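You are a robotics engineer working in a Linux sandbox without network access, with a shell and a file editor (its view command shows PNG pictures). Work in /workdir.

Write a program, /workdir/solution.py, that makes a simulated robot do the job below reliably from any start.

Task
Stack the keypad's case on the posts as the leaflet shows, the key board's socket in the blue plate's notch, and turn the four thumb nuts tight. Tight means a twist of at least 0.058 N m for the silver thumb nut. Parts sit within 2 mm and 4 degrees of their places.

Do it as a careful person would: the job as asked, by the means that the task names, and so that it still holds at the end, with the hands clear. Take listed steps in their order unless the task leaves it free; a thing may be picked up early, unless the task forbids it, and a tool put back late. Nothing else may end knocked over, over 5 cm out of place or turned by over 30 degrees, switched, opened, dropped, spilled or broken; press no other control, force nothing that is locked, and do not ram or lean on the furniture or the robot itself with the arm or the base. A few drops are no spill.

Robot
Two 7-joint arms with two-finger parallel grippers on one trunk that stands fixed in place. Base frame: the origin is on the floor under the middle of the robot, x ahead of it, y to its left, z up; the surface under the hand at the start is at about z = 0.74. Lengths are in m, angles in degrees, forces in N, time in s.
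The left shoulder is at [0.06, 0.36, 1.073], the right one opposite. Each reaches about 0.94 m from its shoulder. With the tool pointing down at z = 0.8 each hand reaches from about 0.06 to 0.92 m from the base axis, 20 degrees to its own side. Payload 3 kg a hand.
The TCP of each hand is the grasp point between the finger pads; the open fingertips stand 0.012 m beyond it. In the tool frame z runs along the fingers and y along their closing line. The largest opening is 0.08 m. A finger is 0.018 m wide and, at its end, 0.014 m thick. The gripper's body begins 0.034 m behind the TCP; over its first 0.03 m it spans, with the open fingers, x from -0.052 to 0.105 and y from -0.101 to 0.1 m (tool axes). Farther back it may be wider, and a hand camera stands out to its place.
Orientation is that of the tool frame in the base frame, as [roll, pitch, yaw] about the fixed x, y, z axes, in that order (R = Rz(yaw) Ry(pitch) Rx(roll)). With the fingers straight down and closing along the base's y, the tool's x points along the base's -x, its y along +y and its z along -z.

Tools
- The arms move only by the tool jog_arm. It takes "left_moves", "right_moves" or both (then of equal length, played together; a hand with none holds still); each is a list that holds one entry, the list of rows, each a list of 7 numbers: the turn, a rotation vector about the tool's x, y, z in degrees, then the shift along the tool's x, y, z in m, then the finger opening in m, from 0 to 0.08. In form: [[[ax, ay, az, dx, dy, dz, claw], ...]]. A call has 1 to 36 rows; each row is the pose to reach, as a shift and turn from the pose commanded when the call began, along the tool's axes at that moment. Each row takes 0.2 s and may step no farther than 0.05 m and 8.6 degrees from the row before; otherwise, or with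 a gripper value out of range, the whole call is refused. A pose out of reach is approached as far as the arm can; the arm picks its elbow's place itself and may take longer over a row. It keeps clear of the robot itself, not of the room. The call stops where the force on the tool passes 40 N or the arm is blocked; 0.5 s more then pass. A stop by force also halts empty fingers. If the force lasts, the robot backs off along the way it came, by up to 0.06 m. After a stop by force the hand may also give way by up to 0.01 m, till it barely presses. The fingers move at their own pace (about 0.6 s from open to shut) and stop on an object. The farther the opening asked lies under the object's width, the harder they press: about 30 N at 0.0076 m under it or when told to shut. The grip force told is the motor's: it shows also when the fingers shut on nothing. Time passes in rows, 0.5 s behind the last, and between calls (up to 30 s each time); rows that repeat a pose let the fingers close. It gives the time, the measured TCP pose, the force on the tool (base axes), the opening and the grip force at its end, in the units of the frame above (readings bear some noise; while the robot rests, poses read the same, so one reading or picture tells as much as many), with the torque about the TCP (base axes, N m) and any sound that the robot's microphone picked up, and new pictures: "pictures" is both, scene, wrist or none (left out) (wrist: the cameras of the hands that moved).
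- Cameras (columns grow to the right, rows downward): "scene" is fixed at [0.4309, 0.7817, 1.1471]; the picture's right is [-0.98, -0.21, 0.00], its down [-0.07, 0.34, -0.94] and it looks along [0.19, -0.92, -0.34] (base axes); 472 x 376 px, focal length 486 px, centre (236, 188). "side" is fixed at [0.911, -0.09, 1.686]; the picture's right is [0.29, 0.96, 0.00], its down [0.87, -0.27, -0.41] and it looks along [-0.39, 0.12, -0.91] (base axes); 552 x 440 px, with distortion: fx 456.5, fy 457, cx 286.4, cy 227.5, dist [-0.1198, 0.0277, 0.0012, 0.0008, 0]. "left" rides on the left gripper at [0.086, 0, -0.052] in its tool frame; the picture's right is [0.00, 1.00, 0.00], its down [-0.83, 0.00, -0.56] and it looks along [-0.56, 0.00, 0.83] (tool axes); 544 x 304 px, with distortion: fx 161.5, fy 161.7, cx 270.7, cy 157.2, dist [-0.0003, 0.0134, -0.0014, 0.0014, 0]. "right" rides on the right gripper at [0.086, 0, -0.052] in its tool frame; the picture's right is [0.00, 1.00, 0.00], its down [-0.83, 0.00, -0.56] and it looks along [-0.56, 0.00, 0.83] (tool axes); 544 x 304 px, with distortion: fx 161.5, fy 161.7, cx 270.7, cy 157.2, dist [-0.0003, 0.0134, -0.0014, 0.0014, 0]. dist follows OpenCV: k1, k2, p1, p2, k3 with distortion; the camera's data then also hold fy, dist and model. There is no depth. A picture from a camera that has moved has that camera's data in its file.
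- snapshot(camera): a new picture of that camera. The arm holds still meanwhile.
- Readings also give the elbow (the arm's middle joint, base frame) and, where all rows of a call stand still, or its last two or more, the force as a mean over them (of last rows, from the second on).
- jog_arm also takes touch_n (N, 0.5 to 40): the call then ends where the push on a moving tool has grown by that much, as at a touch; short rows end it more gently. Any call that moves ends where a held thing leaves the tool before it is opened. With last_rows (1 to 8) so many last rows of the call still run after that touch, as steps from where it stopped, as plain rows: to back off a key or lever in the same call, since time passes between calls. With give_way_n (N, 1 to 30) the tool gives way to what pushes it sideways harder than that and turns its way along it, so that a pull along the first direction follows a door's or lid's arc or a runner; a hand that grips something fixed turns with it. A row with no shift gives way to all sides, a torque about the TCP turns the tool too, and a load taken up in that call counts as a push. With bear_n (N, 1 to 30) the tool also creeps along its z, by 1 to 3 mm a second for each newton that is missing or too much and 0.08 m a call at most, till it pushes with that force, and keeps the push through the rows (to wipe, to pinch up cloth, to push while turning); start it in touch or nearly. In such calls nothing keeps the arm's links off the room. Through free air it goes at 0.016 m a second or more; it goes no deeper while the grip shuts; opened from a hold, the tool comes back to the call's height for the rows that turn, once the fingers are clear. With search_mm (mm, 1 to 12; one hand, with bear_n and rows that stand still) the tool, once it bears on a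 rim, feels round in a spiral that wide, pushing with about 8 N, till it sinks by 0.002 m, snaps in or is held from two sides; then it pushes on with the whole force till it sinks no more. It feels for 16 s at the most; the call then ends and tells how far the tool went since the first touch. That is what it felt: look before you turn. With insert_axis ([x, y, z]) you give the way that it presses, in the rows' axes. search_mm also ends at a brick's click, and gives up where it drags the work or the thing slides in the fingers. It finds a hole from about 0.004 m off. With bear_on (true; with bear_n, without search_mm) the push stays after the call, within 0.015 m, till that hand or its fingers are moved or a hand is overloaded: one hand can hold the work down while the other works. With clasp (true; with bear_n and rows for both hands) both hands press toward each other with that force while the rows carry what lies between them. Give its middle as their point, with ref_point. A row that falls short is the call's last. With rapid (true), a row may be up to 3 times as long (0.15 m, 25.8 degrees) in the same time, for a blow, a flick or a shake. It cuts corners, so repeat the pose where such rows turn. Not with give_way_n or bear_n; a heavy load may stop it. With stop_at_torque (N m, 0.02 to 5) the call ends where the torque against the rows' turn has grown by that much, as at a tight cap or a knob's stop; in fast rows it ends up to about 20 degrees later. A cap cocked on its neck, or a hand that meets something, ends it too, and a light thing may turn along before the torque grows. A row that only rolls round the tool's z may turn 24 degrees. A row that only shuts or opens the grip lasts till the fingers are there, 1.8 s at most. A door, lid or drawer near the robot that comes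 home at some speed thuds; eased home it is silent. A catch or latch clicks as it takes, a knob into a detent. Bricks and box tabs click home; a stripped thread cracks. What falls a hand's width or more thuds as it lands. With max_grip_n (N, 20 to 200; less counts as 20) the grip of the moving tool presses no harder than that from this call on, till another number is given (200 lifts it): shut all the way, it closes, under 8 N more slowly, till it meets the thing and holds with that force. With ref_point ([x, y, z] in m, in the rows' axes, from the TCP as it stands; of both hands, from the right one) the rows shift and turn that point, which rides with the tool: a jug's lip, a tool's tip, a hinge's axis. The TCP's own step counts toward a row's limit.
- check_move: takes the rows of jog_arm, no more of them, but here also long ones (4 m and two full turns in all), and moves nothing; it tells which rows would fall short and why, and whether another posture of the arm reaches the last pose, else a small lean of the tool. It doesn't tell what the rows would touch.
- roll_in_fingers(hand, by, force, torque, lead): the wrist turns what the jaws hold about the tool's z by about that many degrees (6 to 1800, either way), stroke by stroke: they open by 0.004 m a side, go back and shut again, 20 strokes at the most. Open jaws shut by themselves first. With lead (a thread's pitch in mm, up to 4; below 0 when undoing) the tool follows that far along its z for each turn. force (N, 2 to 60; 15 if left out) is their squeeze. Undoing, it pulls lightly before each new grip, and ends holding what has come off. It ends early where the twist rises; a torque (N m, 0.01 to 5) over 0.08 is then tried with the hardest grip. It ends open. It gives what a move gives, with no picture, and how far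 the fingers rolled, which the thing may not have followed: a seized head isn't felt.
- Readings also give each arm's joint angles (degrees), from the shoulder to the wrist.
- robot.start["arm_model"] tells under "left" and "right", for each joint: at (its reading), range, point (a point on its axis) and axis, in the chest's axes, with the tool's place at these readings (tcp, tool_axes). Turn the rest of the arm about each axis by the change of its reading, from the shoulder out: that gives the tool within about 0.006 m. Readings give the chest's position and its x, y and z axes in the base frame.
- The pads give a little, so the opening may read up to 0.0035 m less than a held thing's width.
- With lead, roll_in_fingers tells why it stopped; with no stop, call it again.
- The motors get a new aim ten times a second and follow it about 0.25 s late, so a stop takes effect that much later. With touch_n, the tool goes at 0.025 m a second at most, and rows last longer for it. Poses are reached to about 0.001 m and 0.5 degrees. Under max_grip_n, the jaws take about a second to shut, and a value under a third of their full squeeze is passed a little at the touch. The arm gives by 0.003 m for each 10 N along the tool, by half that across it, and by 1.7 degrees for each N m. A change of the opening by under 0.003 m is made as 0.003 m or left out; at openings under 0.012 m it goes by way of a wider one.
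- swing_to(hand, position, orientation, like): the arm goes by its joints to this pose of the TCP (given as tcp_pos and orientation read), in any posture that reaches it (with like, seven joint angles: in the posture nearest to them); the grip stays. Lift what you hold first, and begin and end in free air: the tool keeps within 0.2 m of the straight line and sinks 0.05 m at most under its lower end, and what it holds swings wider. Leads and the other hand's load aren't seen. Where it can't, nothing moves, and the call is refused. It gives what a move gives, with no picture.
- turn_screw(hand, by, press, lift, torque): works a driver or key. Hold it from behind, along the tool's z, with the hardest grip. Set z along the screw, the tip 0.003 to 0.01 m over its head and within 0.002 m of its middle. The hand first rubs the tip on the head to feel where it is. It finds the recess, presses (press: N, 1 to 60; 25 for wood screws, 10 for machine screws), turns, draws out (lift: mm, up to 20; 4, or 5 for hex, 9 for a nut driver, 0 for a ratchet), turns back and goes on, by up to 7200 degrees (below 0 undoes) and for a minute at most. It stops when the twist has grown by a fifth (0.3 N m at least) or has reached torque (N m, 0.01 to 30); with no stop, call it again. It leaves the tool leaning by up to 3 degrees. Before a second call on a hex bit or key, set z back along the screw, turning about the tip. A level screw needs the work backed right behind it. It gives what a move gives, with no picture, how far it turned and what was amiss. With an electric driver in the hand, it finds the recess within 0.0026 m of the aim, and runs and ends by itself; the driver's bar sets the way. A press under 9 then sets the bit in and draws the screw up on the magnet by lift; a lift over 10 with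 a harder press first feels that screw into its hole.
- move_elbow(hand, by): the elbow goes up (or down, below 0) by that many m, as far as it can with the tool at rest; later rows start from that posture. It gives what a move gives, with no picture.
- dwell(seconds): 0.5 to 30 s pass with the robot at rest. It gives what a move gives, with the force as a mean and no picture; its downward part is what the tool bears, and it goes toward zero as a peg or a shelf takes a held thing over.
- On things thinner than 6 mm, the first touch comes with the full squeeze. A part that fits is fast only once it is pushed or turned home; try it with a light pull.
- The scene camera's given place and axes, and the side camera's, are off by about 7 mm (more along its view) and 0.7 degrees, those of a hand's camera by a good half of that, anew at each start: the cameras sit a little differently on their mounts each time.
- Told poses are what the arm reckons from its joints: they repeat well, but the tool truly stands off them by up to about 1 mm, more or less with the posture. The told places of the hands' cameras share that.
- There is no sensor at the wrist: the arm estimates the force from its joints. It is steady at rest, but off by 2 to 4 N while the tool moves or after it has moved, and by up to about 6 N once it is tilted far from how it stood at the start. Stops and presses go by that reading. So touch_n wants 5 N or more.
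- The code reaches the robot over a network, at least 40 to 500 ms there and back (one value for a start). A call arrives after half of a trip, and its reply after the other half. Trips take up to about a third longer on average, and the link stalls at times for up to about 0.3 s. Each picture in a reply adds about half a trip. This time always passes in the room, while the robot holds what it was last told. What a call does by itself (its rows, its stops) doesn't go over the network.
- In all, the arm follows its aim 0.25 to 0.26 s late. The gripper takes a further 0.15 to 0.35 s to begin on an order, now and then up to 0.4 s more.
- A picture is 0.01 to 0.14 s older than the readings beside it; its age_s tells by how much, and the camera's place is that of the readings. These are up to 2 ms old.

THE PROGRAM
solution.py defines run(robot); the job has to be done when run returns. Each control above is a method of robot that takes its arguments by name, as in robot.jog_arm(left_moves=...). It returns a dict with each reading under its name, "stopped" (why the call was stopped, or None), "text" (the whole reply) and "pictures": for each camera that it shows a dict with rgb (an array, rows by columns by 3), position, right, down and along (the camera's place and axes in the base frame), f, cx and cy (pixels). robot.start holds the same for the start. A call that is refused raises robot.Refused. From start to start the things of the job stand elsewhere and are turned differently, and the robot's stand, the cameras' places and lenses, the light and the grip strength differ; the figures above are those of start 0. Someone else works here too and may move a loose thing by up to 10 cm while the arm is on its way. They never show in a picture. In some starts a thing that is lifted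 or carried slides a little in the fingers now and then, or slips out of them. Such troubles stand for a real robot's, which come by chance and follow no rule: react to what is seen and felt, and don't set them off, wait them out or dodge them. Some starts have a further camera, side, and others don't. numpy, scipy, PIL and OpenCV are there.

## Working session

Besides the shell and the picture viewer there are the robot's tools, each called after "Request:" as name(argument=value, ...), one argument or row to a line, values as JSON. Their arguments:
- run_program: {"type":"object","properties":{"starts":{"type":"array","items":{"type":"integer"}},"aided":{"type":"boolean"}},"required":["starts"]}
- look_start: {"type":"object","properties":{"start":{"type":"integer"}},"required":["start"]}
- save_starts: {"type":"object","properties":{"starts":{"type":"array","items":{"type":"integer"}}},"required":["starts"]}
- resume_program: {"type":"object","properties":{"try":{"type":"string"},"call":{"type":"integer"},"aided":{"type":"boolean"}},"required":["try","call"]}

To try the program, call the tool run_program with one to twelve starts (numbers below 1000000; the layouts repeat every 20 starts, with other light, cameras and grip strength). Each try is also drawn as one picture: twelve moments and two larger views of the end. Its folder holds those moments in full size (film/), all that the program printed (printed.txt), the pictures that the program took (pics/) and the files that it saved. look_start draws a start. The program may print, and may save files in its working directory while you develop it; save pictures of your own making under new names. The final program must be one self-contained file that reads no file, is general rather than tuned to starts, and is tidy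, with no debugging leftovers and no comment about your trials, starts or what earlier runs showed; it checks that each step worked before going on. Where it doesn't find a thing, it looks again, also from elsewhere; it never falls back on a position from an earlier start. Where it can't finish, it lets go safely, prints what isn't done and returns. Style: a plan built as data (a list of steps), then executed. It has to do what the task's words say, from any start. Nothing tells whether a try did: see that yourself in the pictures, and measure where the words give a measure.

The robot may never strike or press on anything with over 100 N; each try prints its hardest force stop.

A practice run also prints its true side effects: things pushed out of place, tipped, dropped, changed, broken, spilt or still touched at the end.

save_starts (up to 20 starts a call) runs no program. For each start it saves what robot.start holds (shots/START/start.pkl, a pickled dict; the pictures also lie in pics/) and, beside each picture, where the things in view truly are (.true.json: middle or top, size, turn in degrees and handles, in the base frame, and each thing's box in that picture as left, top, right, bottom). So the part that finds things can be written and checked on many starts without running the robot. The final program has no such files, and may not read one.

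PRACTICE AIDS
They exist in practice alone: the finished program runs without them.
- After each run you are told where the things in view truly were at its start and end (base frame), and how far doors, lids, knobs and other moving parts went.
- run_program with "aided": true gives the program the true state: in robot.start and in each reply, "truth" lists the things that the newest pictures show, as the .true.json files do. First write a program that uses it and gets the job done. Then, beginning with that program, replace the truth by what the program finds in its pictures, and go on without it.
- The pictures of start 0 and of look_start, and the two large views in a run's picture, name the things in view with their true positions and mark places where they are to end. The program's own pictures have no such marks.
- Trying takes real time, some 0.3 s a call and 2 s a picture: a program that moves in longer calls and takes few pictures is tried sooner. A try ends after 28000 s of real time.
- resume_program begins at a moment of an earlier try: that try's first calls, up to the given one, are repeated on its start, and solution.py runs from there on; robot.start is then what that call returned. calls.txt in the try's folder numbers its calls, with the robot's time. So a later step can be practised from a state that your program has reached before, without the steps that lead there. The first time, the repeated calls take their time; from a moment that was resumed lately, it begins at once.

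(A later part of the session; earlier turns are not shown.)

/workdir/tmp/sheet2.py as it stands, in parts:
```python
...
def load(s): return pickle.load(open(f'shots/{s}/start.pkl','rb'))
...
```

View /workdir/tmp/a.png

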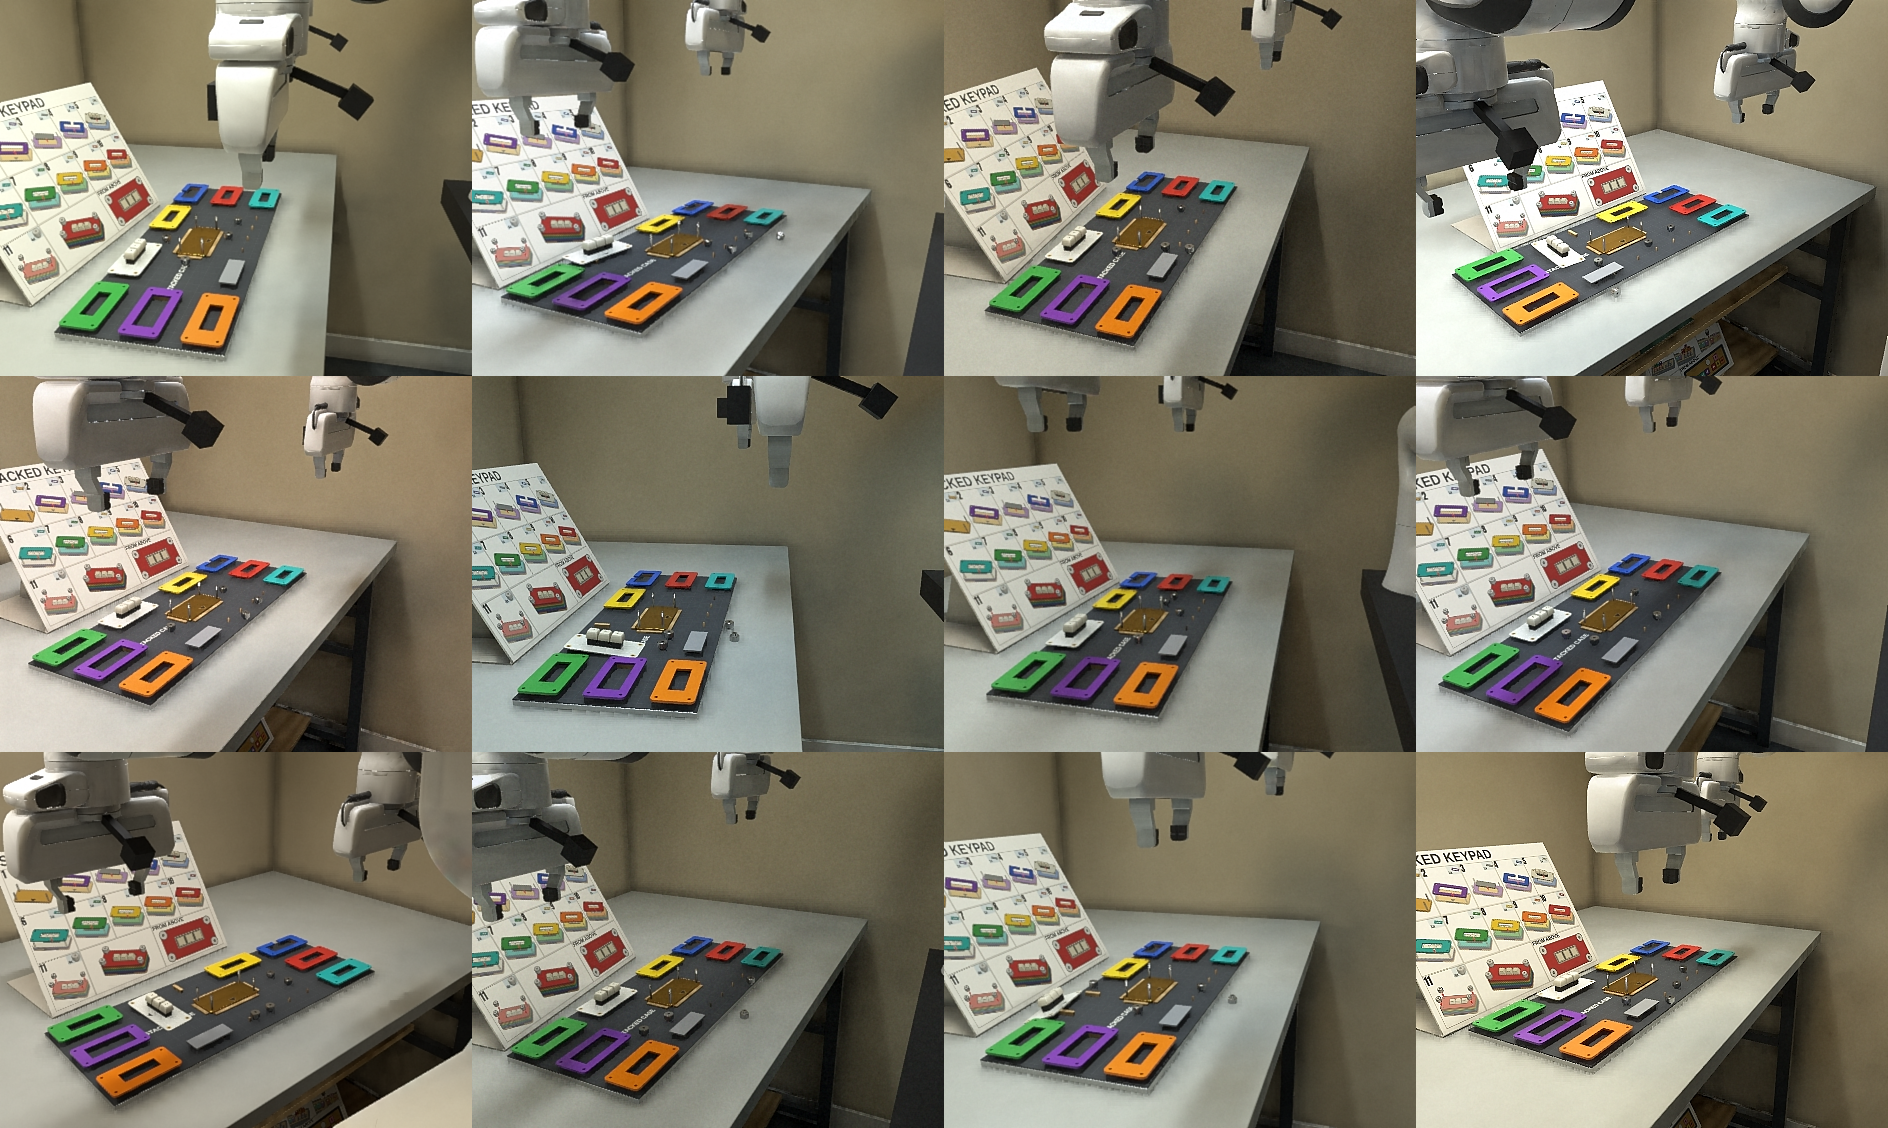

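```bash
cd /workdir; cat > tmp/lib0.py <<'E'
import numpy as np, cv2, pickle
from scipy.spatial.transform import Rotation as Rot
def R_of(rpy): return Rot.from_euler('xyz',rpy,degrees=True).as_matrix()
def Rz(a): return Rot.from_euler('z',a,degrees=True).as_matrix()
def Ry(a): return Rot.from_euler('y',a,degrees=True).as_matrix()
def Rx(a): return Rot.from_euler('x',a,degrees=True).as_matrix()
DOWN=np.diag([-1.,1,-1])
class Arm:
    def __init__(s,robot,name):
        s.r=robot; s.n=name; s.upd(robot.start); s.w=0.08
    def upd(s,o):
        s.o=o; s.p=np.array(o[s.n+'_tcp_pos']); s.R=R_of(o[s.n+'_orientation']); s.f=np.array(o[s.n+'_contact_force']); s.width=o[s.n+'_width']
    def go(s,p=None,R=None,w=None,step=0.04,astep=8,hold=0,**kw):
        p=s.p if p is None else np.array(p,float); R=s.R if R is None else R
        if w is not None: s.w=w
        d=s.R.T@(p-s.p); rv=Rot.from_matrix(s.R.T@R).as_rotvec(degrees=True)
        n=max(1,int(np.ceil(max(np.linalg.norm(d)/step,np.linalg.norm(rv)/astep))))
        n=min(n,36-hold)
        rows=[[*(rv*k/n),*(d*k/n),s.w] for k in range(1,n+1)]
        rows+=[rows[-1]]*hold
        rows=[[float(x) for x in r] for r in rows]
        o=s.r.jog_arm(**{s.n+'_moves':[rows]},**kw); s.upd(o)
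        if o['stopped']: print('STOP',o['stopped'])
        return o
    def snap(s,name):
        o=s.r.snapshot(camera=s.n); pic=o['pictures'][s.n]
        pickle.dump(dict(pic=pic,p=s.p,R=s.R,truth=o.get('truth'),w=s.width),open(name+'.pkl','wb'))
        return pic
E
cat tmp/lib0.py > solution.py; cat >> solution.py <<'E'
def run(robot):
    L=Arm(robot,'left'); Rr=Arm(robot,'right')
    Rr.go([0.45,-0.45,1.05]); print(Rr.o['text'])
    R=Ry(-35)@DOWN
    k=0
    for y,z,x in [(0.12,0.99,0.78),(0.0,0.99,0.78),(-0.12,0.99,0.78),(-0.12,0.91,0.73),(0,0.91,0.73),(0.12,0.91,0.73),(0.12,0.84,0.70),(0,0.84,0.70),(-0.12,0.84,0.70)]:
        L.go([x,y,z],R); print(L.p); L.snap(f'leaf{k}'); k+=1
    L.go([0.62,0,0.9],DOWN)
    for x,y in [(0.65,0),(0.73,0.089),(0.73,0.231),(0.65,0.231),(0.57,0.231),(0.57,0.1),(0.57,-0.03)]:
        L.go([x,y,0.82],DOWN); L.snap(f'part{k}'); k+=1
    L.go([0.5,0.4,1.0],DOWN)
    for x,y in [(0.57,-0.231),(0.65,-0.231),(0.73,-0.231),(0.73,-0.089),(0.65,0)]:
        if x==0.57: Rr.go([x,y,0.9],DOWN)
        Rr.go([x,y,0.82],DOWN); Rr.snap(f'part{k}'); k+=1
    print(Rr.o['text'])
E
```

```text
(no output)
```

Request:
run_program(
  starts=[7],
  aided=true,
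)

```text
start 7: the program ran to its end; ended at 59 s after 46 calls; force stops 0; side effects: none; picture: runs/002_start7/film.png
truly, at the start (base frame, m): purple case plate middle [0.618, 0.231, 0.758], turned -90.0 degrees; blue case plate middle [0.702, -0.231, 0.758], turned -90.0 degrees; white key board middle [0.702, 0.089, 0.768], turned -90.0 degrees; teal case plate middle [0.534, -0.231, 0.758], turned -90.0 degrees; green case plate middle [0.702, 0.231, 0.758], turned -90.0 degrees; yellow case plate middle [0.702, -0.089, 0.758], turned -90.0 degrees; orange case plate middle [0.534, 0.231, 0.758], turned -90.0 degrees; red case plate middle [0.618, -0.231, 0.758], turned -90.0 degrees; grey foam pad middle [0.534, 0.104, 0.758], turned -90.0 degrees; silver thumb nut middle [0.588, 0.096, 0.756], turned -9.0 degrees; silver thumb nut middle [0.534, -0.028, 0.756], turned -90.0 degrees; silver thumb nut middle [0.642, 0.099, 0.756], turned 87.0 degrees; silver thumb nut middle [0.619, -0.101, 0.756], turned -70.0 degrees; brass bottom plate middle [0.618, 0.0, 0.767], turned -90.0 degrees; black kit board middle [0.618, 0.0, 0.749], turned -90.0 degrees; leaflet middle [0.868, 0.003, 0.873], turned -94.0 degrees
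truly, at the end (base frame, m): purple case plate middle [0.618, 0.231, 0.758], turned -90.0 degrees; blue case plate middle [0.702, -0.231, 0.758], turned -90.0 degrees; white key board middle [0.702, 0.089, 0.768], turned -90.0 degrees; teal case plate middle [0.534, -0.231, 0.758], turned -90.0 degrees; green case plate middle [0.702, 0.231, 0.758], turned -90.0 degrees; yellow case plate middle [0.702, -0.089, 0.758], turned -90.0 degrees; orange case plate middle [0.534, 0.231, 0.758], turned -90.0 degrees; red case plate middle [0.618, -0.231, 0.758], turned -90.0 degrees; grey foam pad middle [0.534, 0.104, 0.758], turned -90.0 degrees; silver thumb nut middle [0.588, 0.096, 0.756], turned -9.0 degrees; silver thumb nut middle [0.534, -0.028, 0.756], turned -90.0 degrees; silver thumb nut middle [0.642, 0.099, 0.756], turned 87.0 degrees; silver thumb nut middle [0.619, -0.101, 0.756], turned -70.0 degrees; brass bottom plate middle [0.618, 0.0, 0.767], turned -90.0 degrees; black kit board middle [0.618, 0.0, 0.749], turned -90.0 degrees; leaflet middle [0.868, 0.003, 0.873], turned -94.0 degrees
clock: 2.5
left_tcp_pos: [0.6059, 0.2509, 1.0566]
left_orientation: [179.9, 0.0, -180.0]
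left_contact_force: [0.5, 1.2, -0.6]
left_torque: [-0.09, 0.05, 0.05]
left_width: 0.0801
left_finger_force: 0.1
left_joint angles: [5.6, 2.4, 5.8, 117.8, -0.4, 59.9, 11.6]
left_elbow: [0.154, 0.342, 1.385]
right_tcp_pos: [0.4492, -0.4504, 1.0503]
right_orientation: [179.8, 0.1, -179.9]
right_contact_force: [-0.5, -0.3, 0.4]
right_torque: [-0.14, -0.01, 0.0]
right_width: 0.0801
right_finger_force: 0.0
right_joint angles: [1.7, -25.4, -14.2, 147.1, -6.9, 57.7, -7.6]
right_elbow: [-0.0029, -0.3819, 1.3929]
right joints allow a turn about the tool's z of: [180.0, -240.0]
chest position: [-0.0001, 0.0003, 1.0731]
chest axes: [[1.0, 0.0, 0.0001], [0.0, 1.0, -0.0001], [-0.0001, 0.0001, 1.0]]
[0.7797 0.1202 0.9894]
[7.802e-01 2.000e-04 9.905e-01]
[ 0.7796 -0.1197  0.9893]
[ 0.7308 -0.1197  0.9108]
[ 0.7301 -0.0013  0.9092]
[0.7306 0.1201 0.91  ]
[0.7    0.1194 0.8404]
[0.6999 0.0011 0.8395]
[ 0.6995 -0.1214  0.8403]
clock: 57.8
left_tcp_pos: [0.5007, 0.3998, 0.9971]
left_orientation: [-179.7, 0.3, 179.8]
left_contact_force: [0.7, 1.1, 1.8]
left_torque: [-0.1, 0.09, -0.07]
left_width: 0.0801
left_finger_force: 0.0
left_joint angles: [-2.3, -12.4, -3.0, 144.4, -0.5, 47.7, -5.1]
left_elbow: [0.072, 0.365, 1.3989]
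right_tcp_pos: [0.6498, -0.0, 0.8207]
right_orientation: [179.7, 0.3, 180.0]
right_contact_force: [0.5, -1.0, 1.6]
right_torque: [-0.13, -0.08, 0.19]
right_width: 0.0801
right_finger_force: 0.0
right_joint angles: [30.1, 43.1, 1.5, 93.1, -1.4, 43.4, 32.2]
right_elbow: [0.2981, -0.2199, 1.247]
right joints allow a turn about the tool's z of: [110.0, -270.0]
chest position: [0.0001, 0.0001, 1.0731]
chest axes: [[1.0, 0.0, -0.0001], [0.0, 1.0, 0.0001], [0.0001, -0.0001, 1.0]]
```

```bash
cd /workdir; ls runs/002_start7 runs/002_start7/*/ | head -80 | tr '\n' ' '; cat runs/002_start7/calls.txt | head -5; cat > tmp/m.py <<'E'
import pickle,cv2,numpy as np,sys,glob
def mont(files,cols,sc=1.0,out='tmp/a.png',crop=None,rot=True):
    ims=[]
    for f in files:
        if f.endswith('.pkl'): im=pickle.load(open(f,'rb'))['pic']['rgb'][...,::-1]
        else: im=cv2.imread(f)
        if crop: im=im[crop[1]:crop[3],crop[0]:crop[2]]
        if rot: im=im[::-1,::-1]
        ims.append(cv2.resize(np.ascontiguousarray(im),None,fx=sc,fy=sc,interpolation=cv2.INTER_CUBIC))
    while len(ims)%cols: ims.append(np.zeros_like(ims[0]))
    cv2.imwrite(out,np.vstack([np.hstack(ims[i:i+cols]) for i in range(0,len(ims),cols)]))
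E
python3 -c "
import sys; sys.path.insert(0,'tmp')
from m import *
mont([f'runs/002_start7/leaf{k}.pkl' for k in range(9)],3,1.1)
"
```

```text
runs/002_start7: calls.txt film film.png leaf0.pkl leaf1.pkl leaf2.pkl leaf3.pkl leaf4.pkl leaf5.pkl leaf6.pkl leaf7.pkl leaf8.pkl part10.pkl part11.pkl part12.pkl part13.pkl part14.pkl part15.pkl part16.pkl part17.pkl part18.pkl part19.pkl part20.pkl part9.pkl pics printed.txt solution.py  runs/002_start7/film/: 00_0s.png 01_5s.png 02_10s.png 03_17s.png 04_24s.png 05_29s.png 06_29s.png 07_35s.png 08_41s.png 09_48s.png 10_53s.png 11_59s.png  runs/002_start7/pics/: 000_left.json 000_left.png 000_right.json 000_right.png 000_scene.json 000_scene.png 000_side.json 000_side.png 004_left.json 004_left.png 006_left.json 006_left.png 008_left.json 008_left.png 011_left.json 011_left.png 013_left.json 013_left.png 016_left.json 016_left.png 018_left.json 018_left.png 020_left.json 020_left.png 023_left.json 023_left.png 027_left.json 027_left.png 029_left.json 029_left.png 031_left.json 031_left.png 034_left.json 034_left.png 036_left.json 036_left.png 1 2.5 s jog_arm
2 5.3 s jog_arm
3 5.8 s snapshot
4 7.8 s jog_arm
5 8.2 s snapshot
```

View /workdir/tmp/a.png

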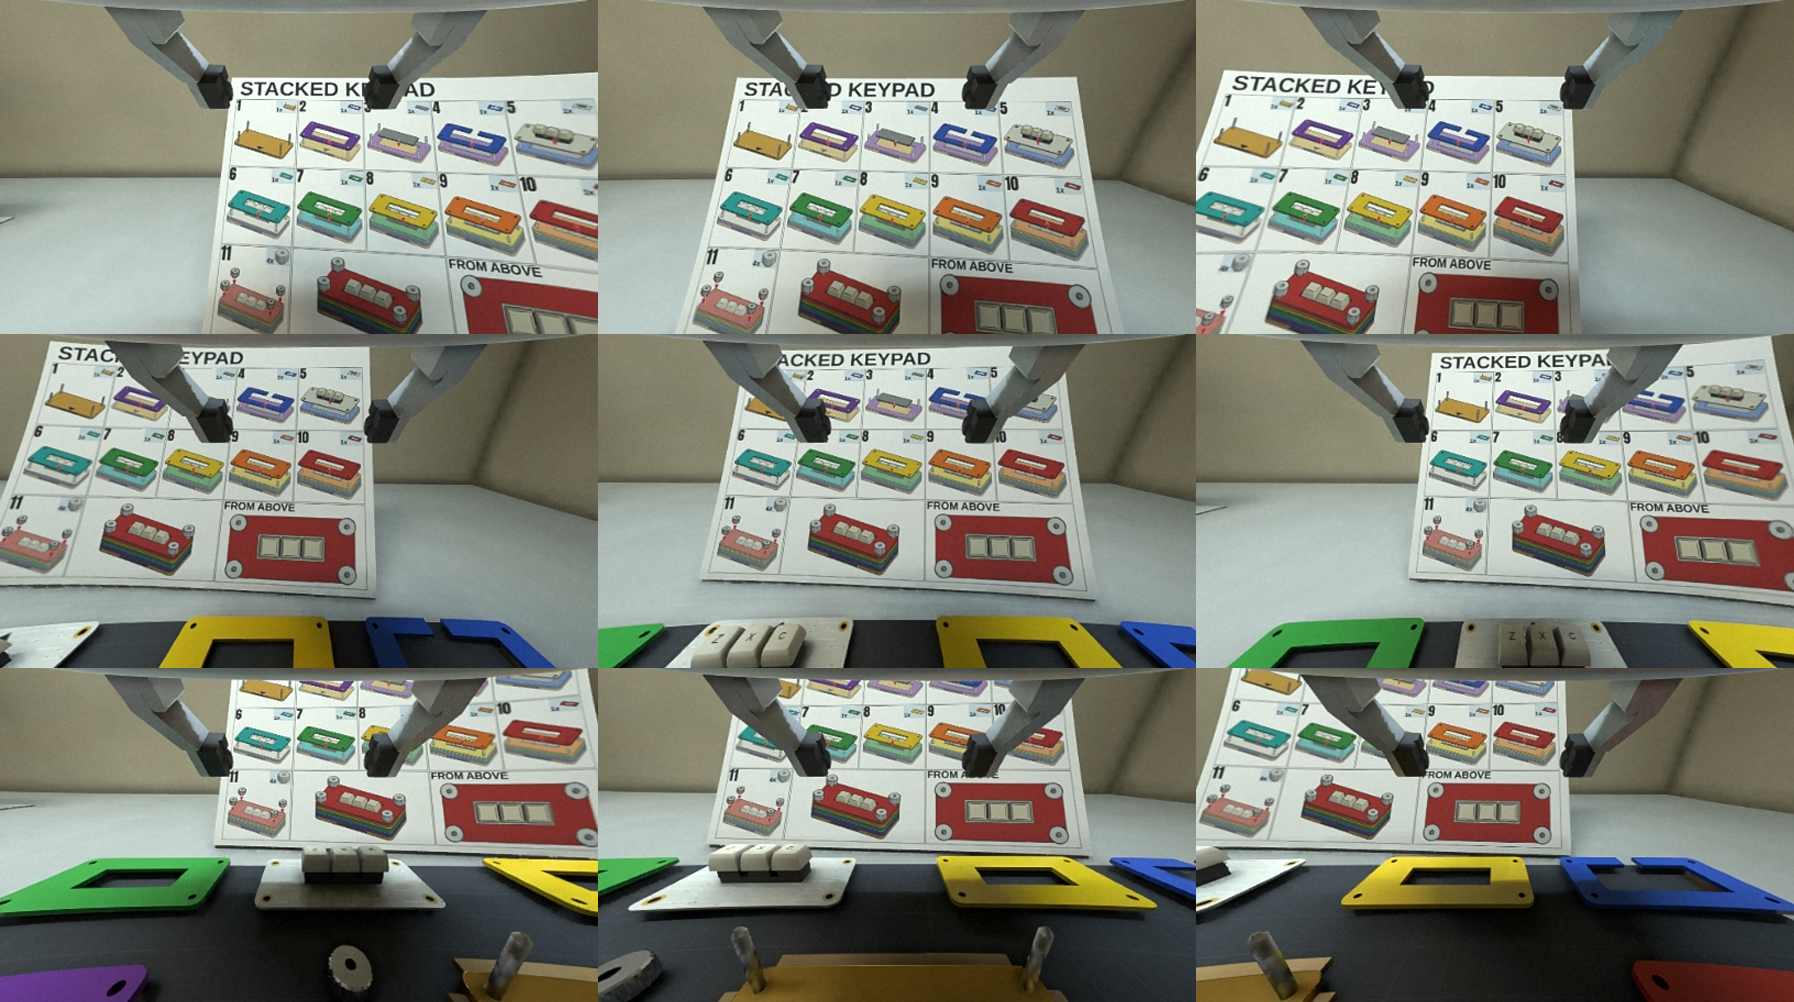

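```bash
cd /workdir; python3 -c "
import sys; sys.path.insert(0,'tmp')
from m import *
mont([f'runs/002_start7/leaf{k}.pkl' for k in [0,2]],1,3.2,crop=(0,60,544,230))
mont([f'runs/002_start7/part{k}.pkl' for k in range(9,21)],3,1.15,out='tmp/b.png')
"
```

```text
(no output)
```

View /workdir/tmp/a.png

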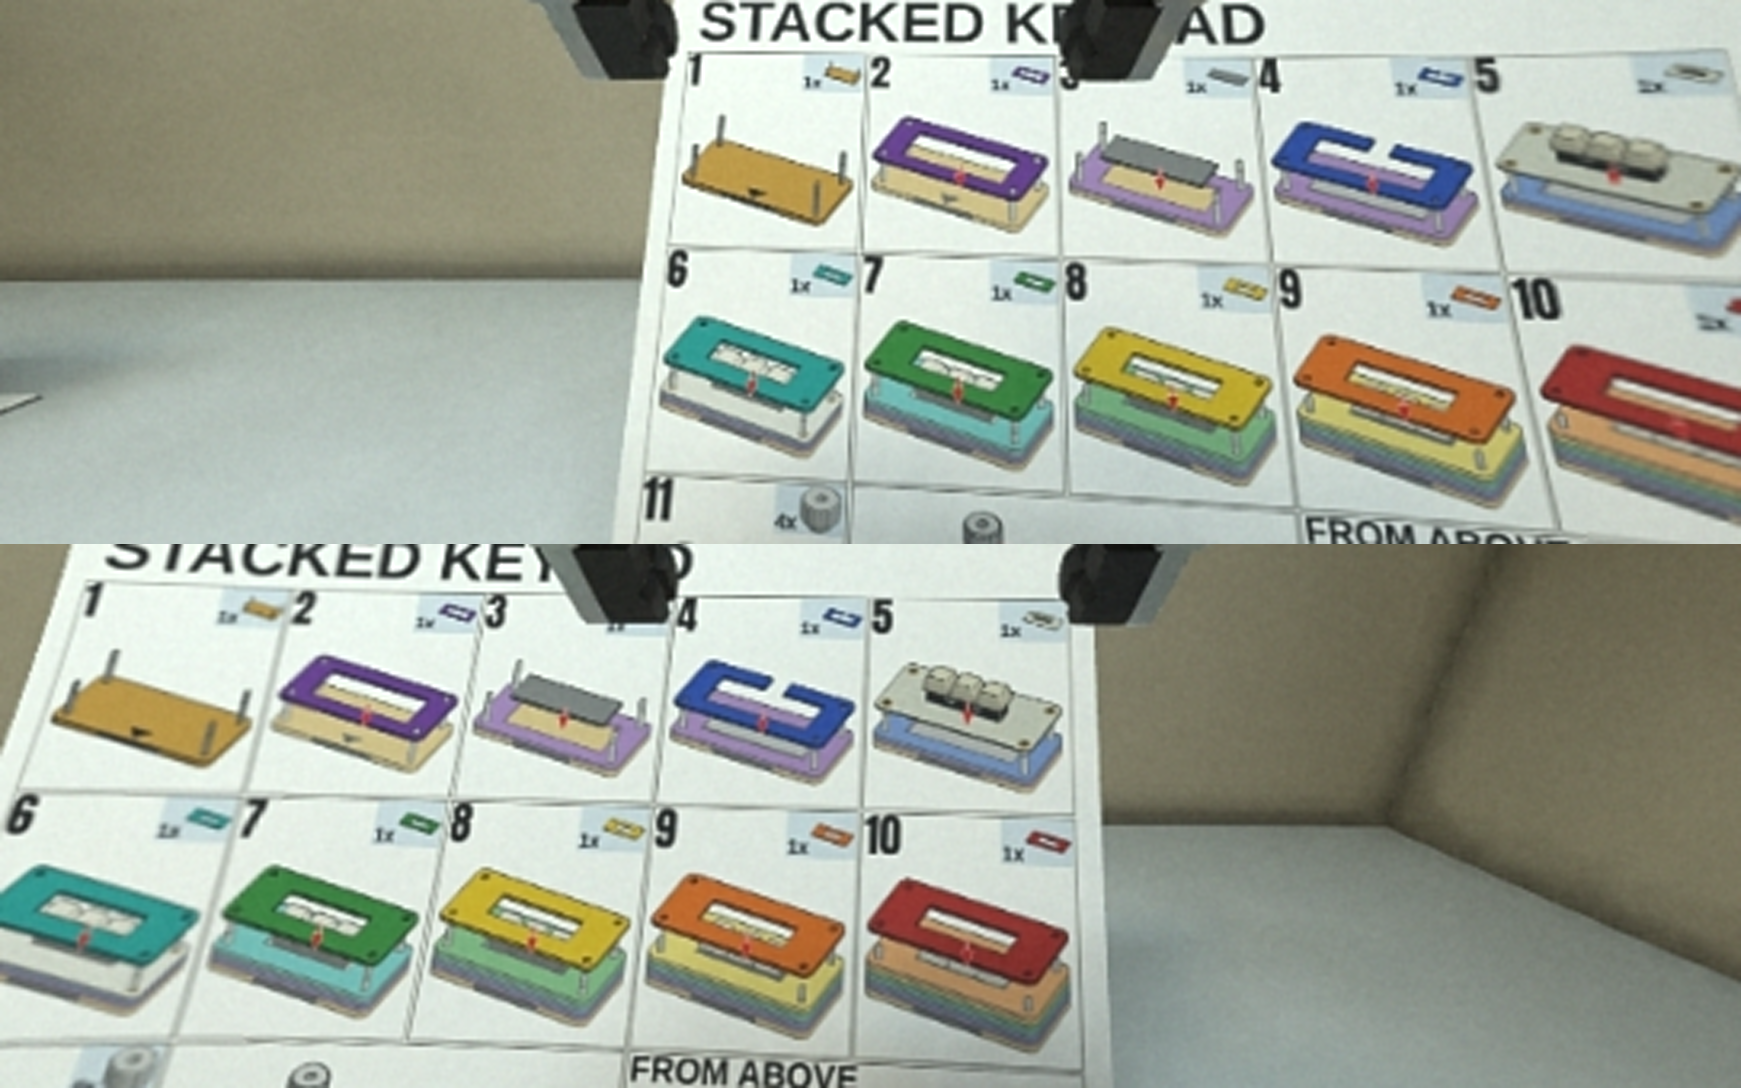

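View /workdir/tmp/b.png

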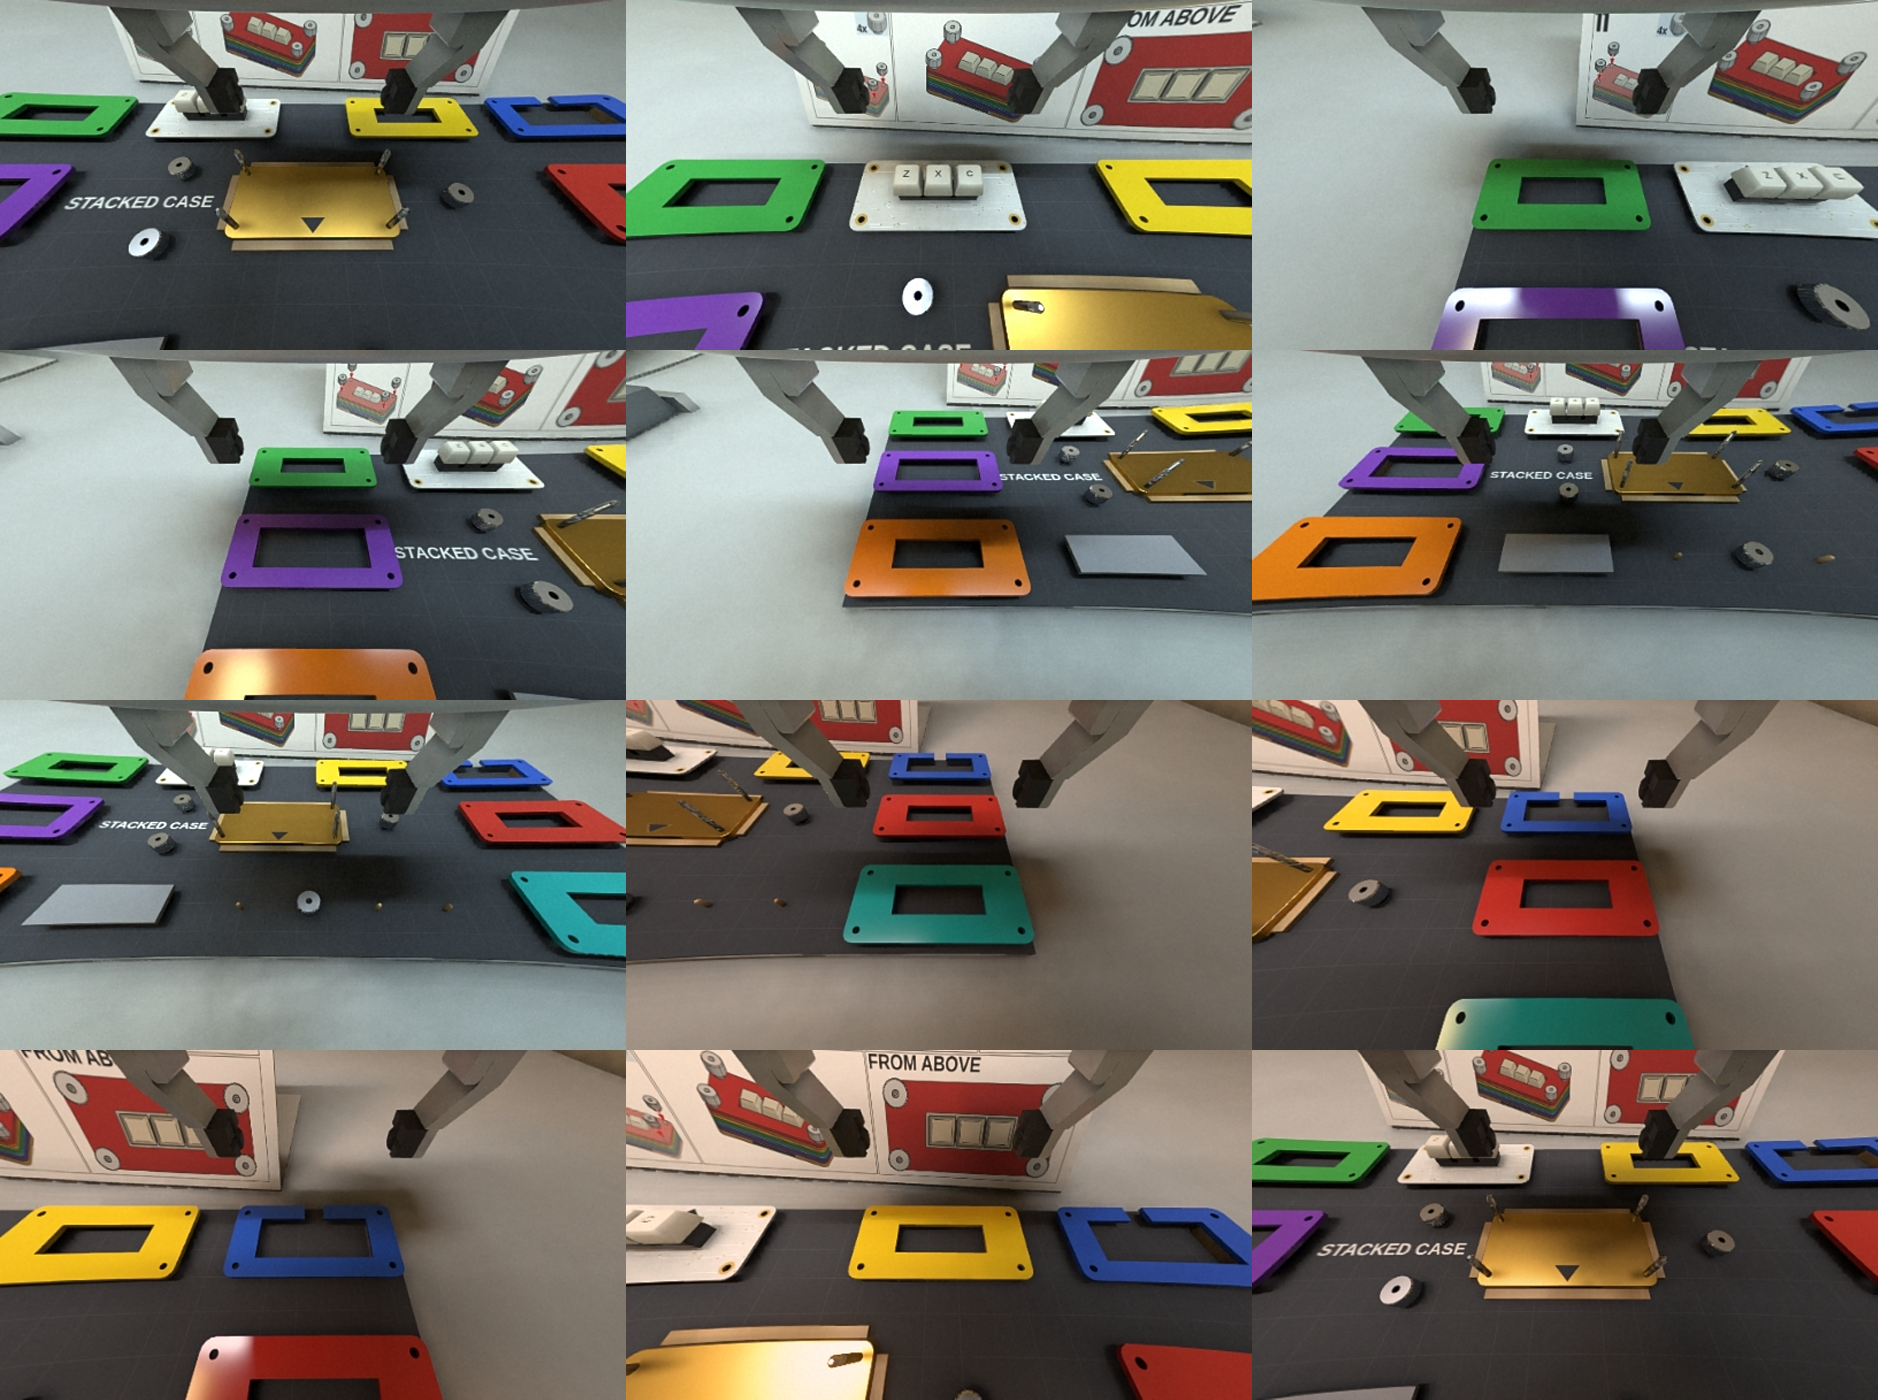

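```bash
cd /workdir; cat >> tmp/m.py <<'E'
def proj(pic,P):
    P=np.asarray(P,float); d=P-pic['position']
    x=d@pic['right']; y=d@pic['down']; z=d@pic['along']
    x=x/z; y=y/z
    if pic.get('dist') is not None:
        k1,k2,p1,p2,k3=pic['dist']; r2=x*x+y*y; g=1+k1*r2+k2*r2*r2+k3*r2**3
        x,y=x*g+2*p1*x*y+p2*(r2+2*x*x), y*g+p1*(r2+2*y*y)+2*p2*x*y
    u=np.stack([pic['f']*x+pic['cx'],pic.get('fy',pic['f'])*y+pic['cy']],-1)
    u[z<=0]=-1e4
    return u
def ortho(pic,c,z,hx=0.04,hy=0.07,res=0.0002):
    xs=c[0]+hx-np.arange(int(2*hx/res))*res; ys=c[1]+hy-np.arange(int(2*hy/res))*res
    X,Y=np.meshgrid(xs,ys,indexing='ij'); u=proj(pic,np.stack([X,Y,np.full_like(X,z)],-1)).astype(np.float32)
    return cv2.remap(pic['rgb'][...,::-1],u[...,0],u[...,1],cv2.INTER_CUBIC)
def ld(f): return pickle.load(open(f,'rb'))
E
python3 -c "
import sys; sys.path.insert(0,'tmp')
from m import *
L=[(9,(0.618,0),0.753),(10,(0.702,0.089),0.760),(11,(0.702,0.231),0.76),(12,(0.618,0.231),0.76),(13,(0.534,0.231),0.76),(14,(0.534,0.104),0.76),(16,(0.534,-0.231),0.76),(17,(0.618,-0.231),0.76),(18,(0.702,-0.231),0.76)]
ims=[ortho(ld(f'runs/002_start7/part{k}.pkl')['pic'],c,z,hy=0.065) for k,c,z in L]
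cv2.imwrite('tmp/a.png',np.vstack([np.hstack(ims[i:i+3]) for i in (0,3,6)]))
"
```

```text
(no output)
```

View /workdir/tmp/a.png

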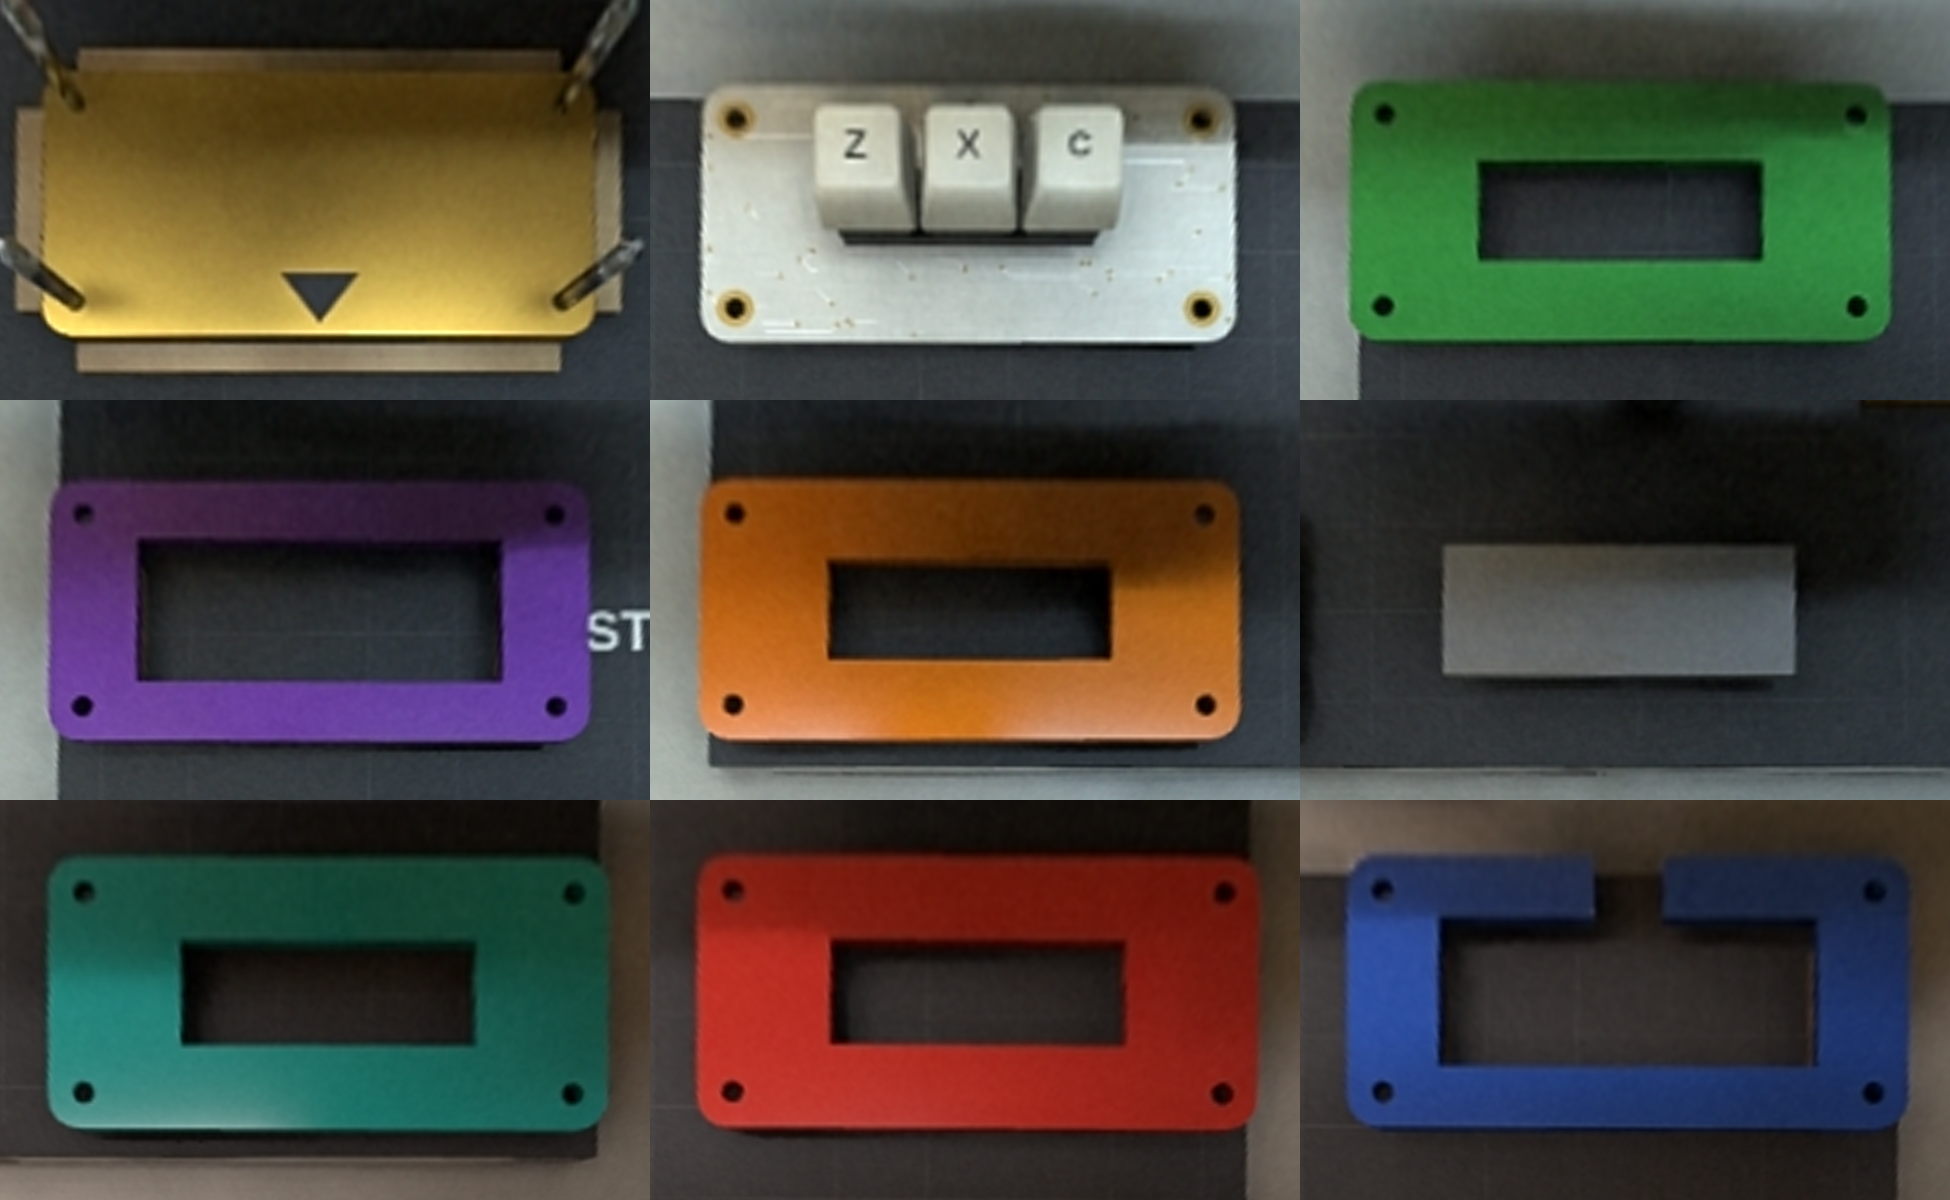

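```bash
cd /workdir; cat tmp/lib0.py > solution.py; cat >> solution.py <<'E'
def run(robot):
    L=Arm(robot,'left'); Rr=Arm(robot,'right')
    T=robot.start['truth']
    def get(n): return [t for t in T if t['name']==n]
    Rr.go([0.45,-0.45,1.05])
    kb=np.array(get('white key board')[0]['centre']); k=0
    L.go([kb[0]-0.04,kb[1],0.9],DOWN)
    for psi in (0,-60,-90,-150,60):
        R=Rz(psi)@DOWN
        p=kb+R@[0.01,0,0]; p[2]=0.83; p[0]=min(p[0],get('black kit board')[0]['centre'][0]+0.07)
        L.go(p,R); L.snap(f'v{k}'); k+=1
    for t in get('silver thumb nut'):
        if t['centre'][2]<0.755:
            c=np.array(t['centre'])
            L.go([c[0],c[1],0.83],DOWN)
            L.go([c[0]+0.03,c[1],0.80],DOWN); L.snap(f'v{k}'); k+=1
            L.go([c[0],c[1]-0.03,0.80],Rz(-90)@DOWN); L.snap(f'v{k}'); k+=1
            print(t)
    L.go([0.6,0.1,0.85],DOWN)
    for i in range(8):
        p0=L.p; L.go(L.p+[0.0003*(1 if i<4 else -1),0,0]); print(np.round((L.p-p0)*1000,2),L.o['left_orientation'],L.f)
E
```

```text
(no output)
```

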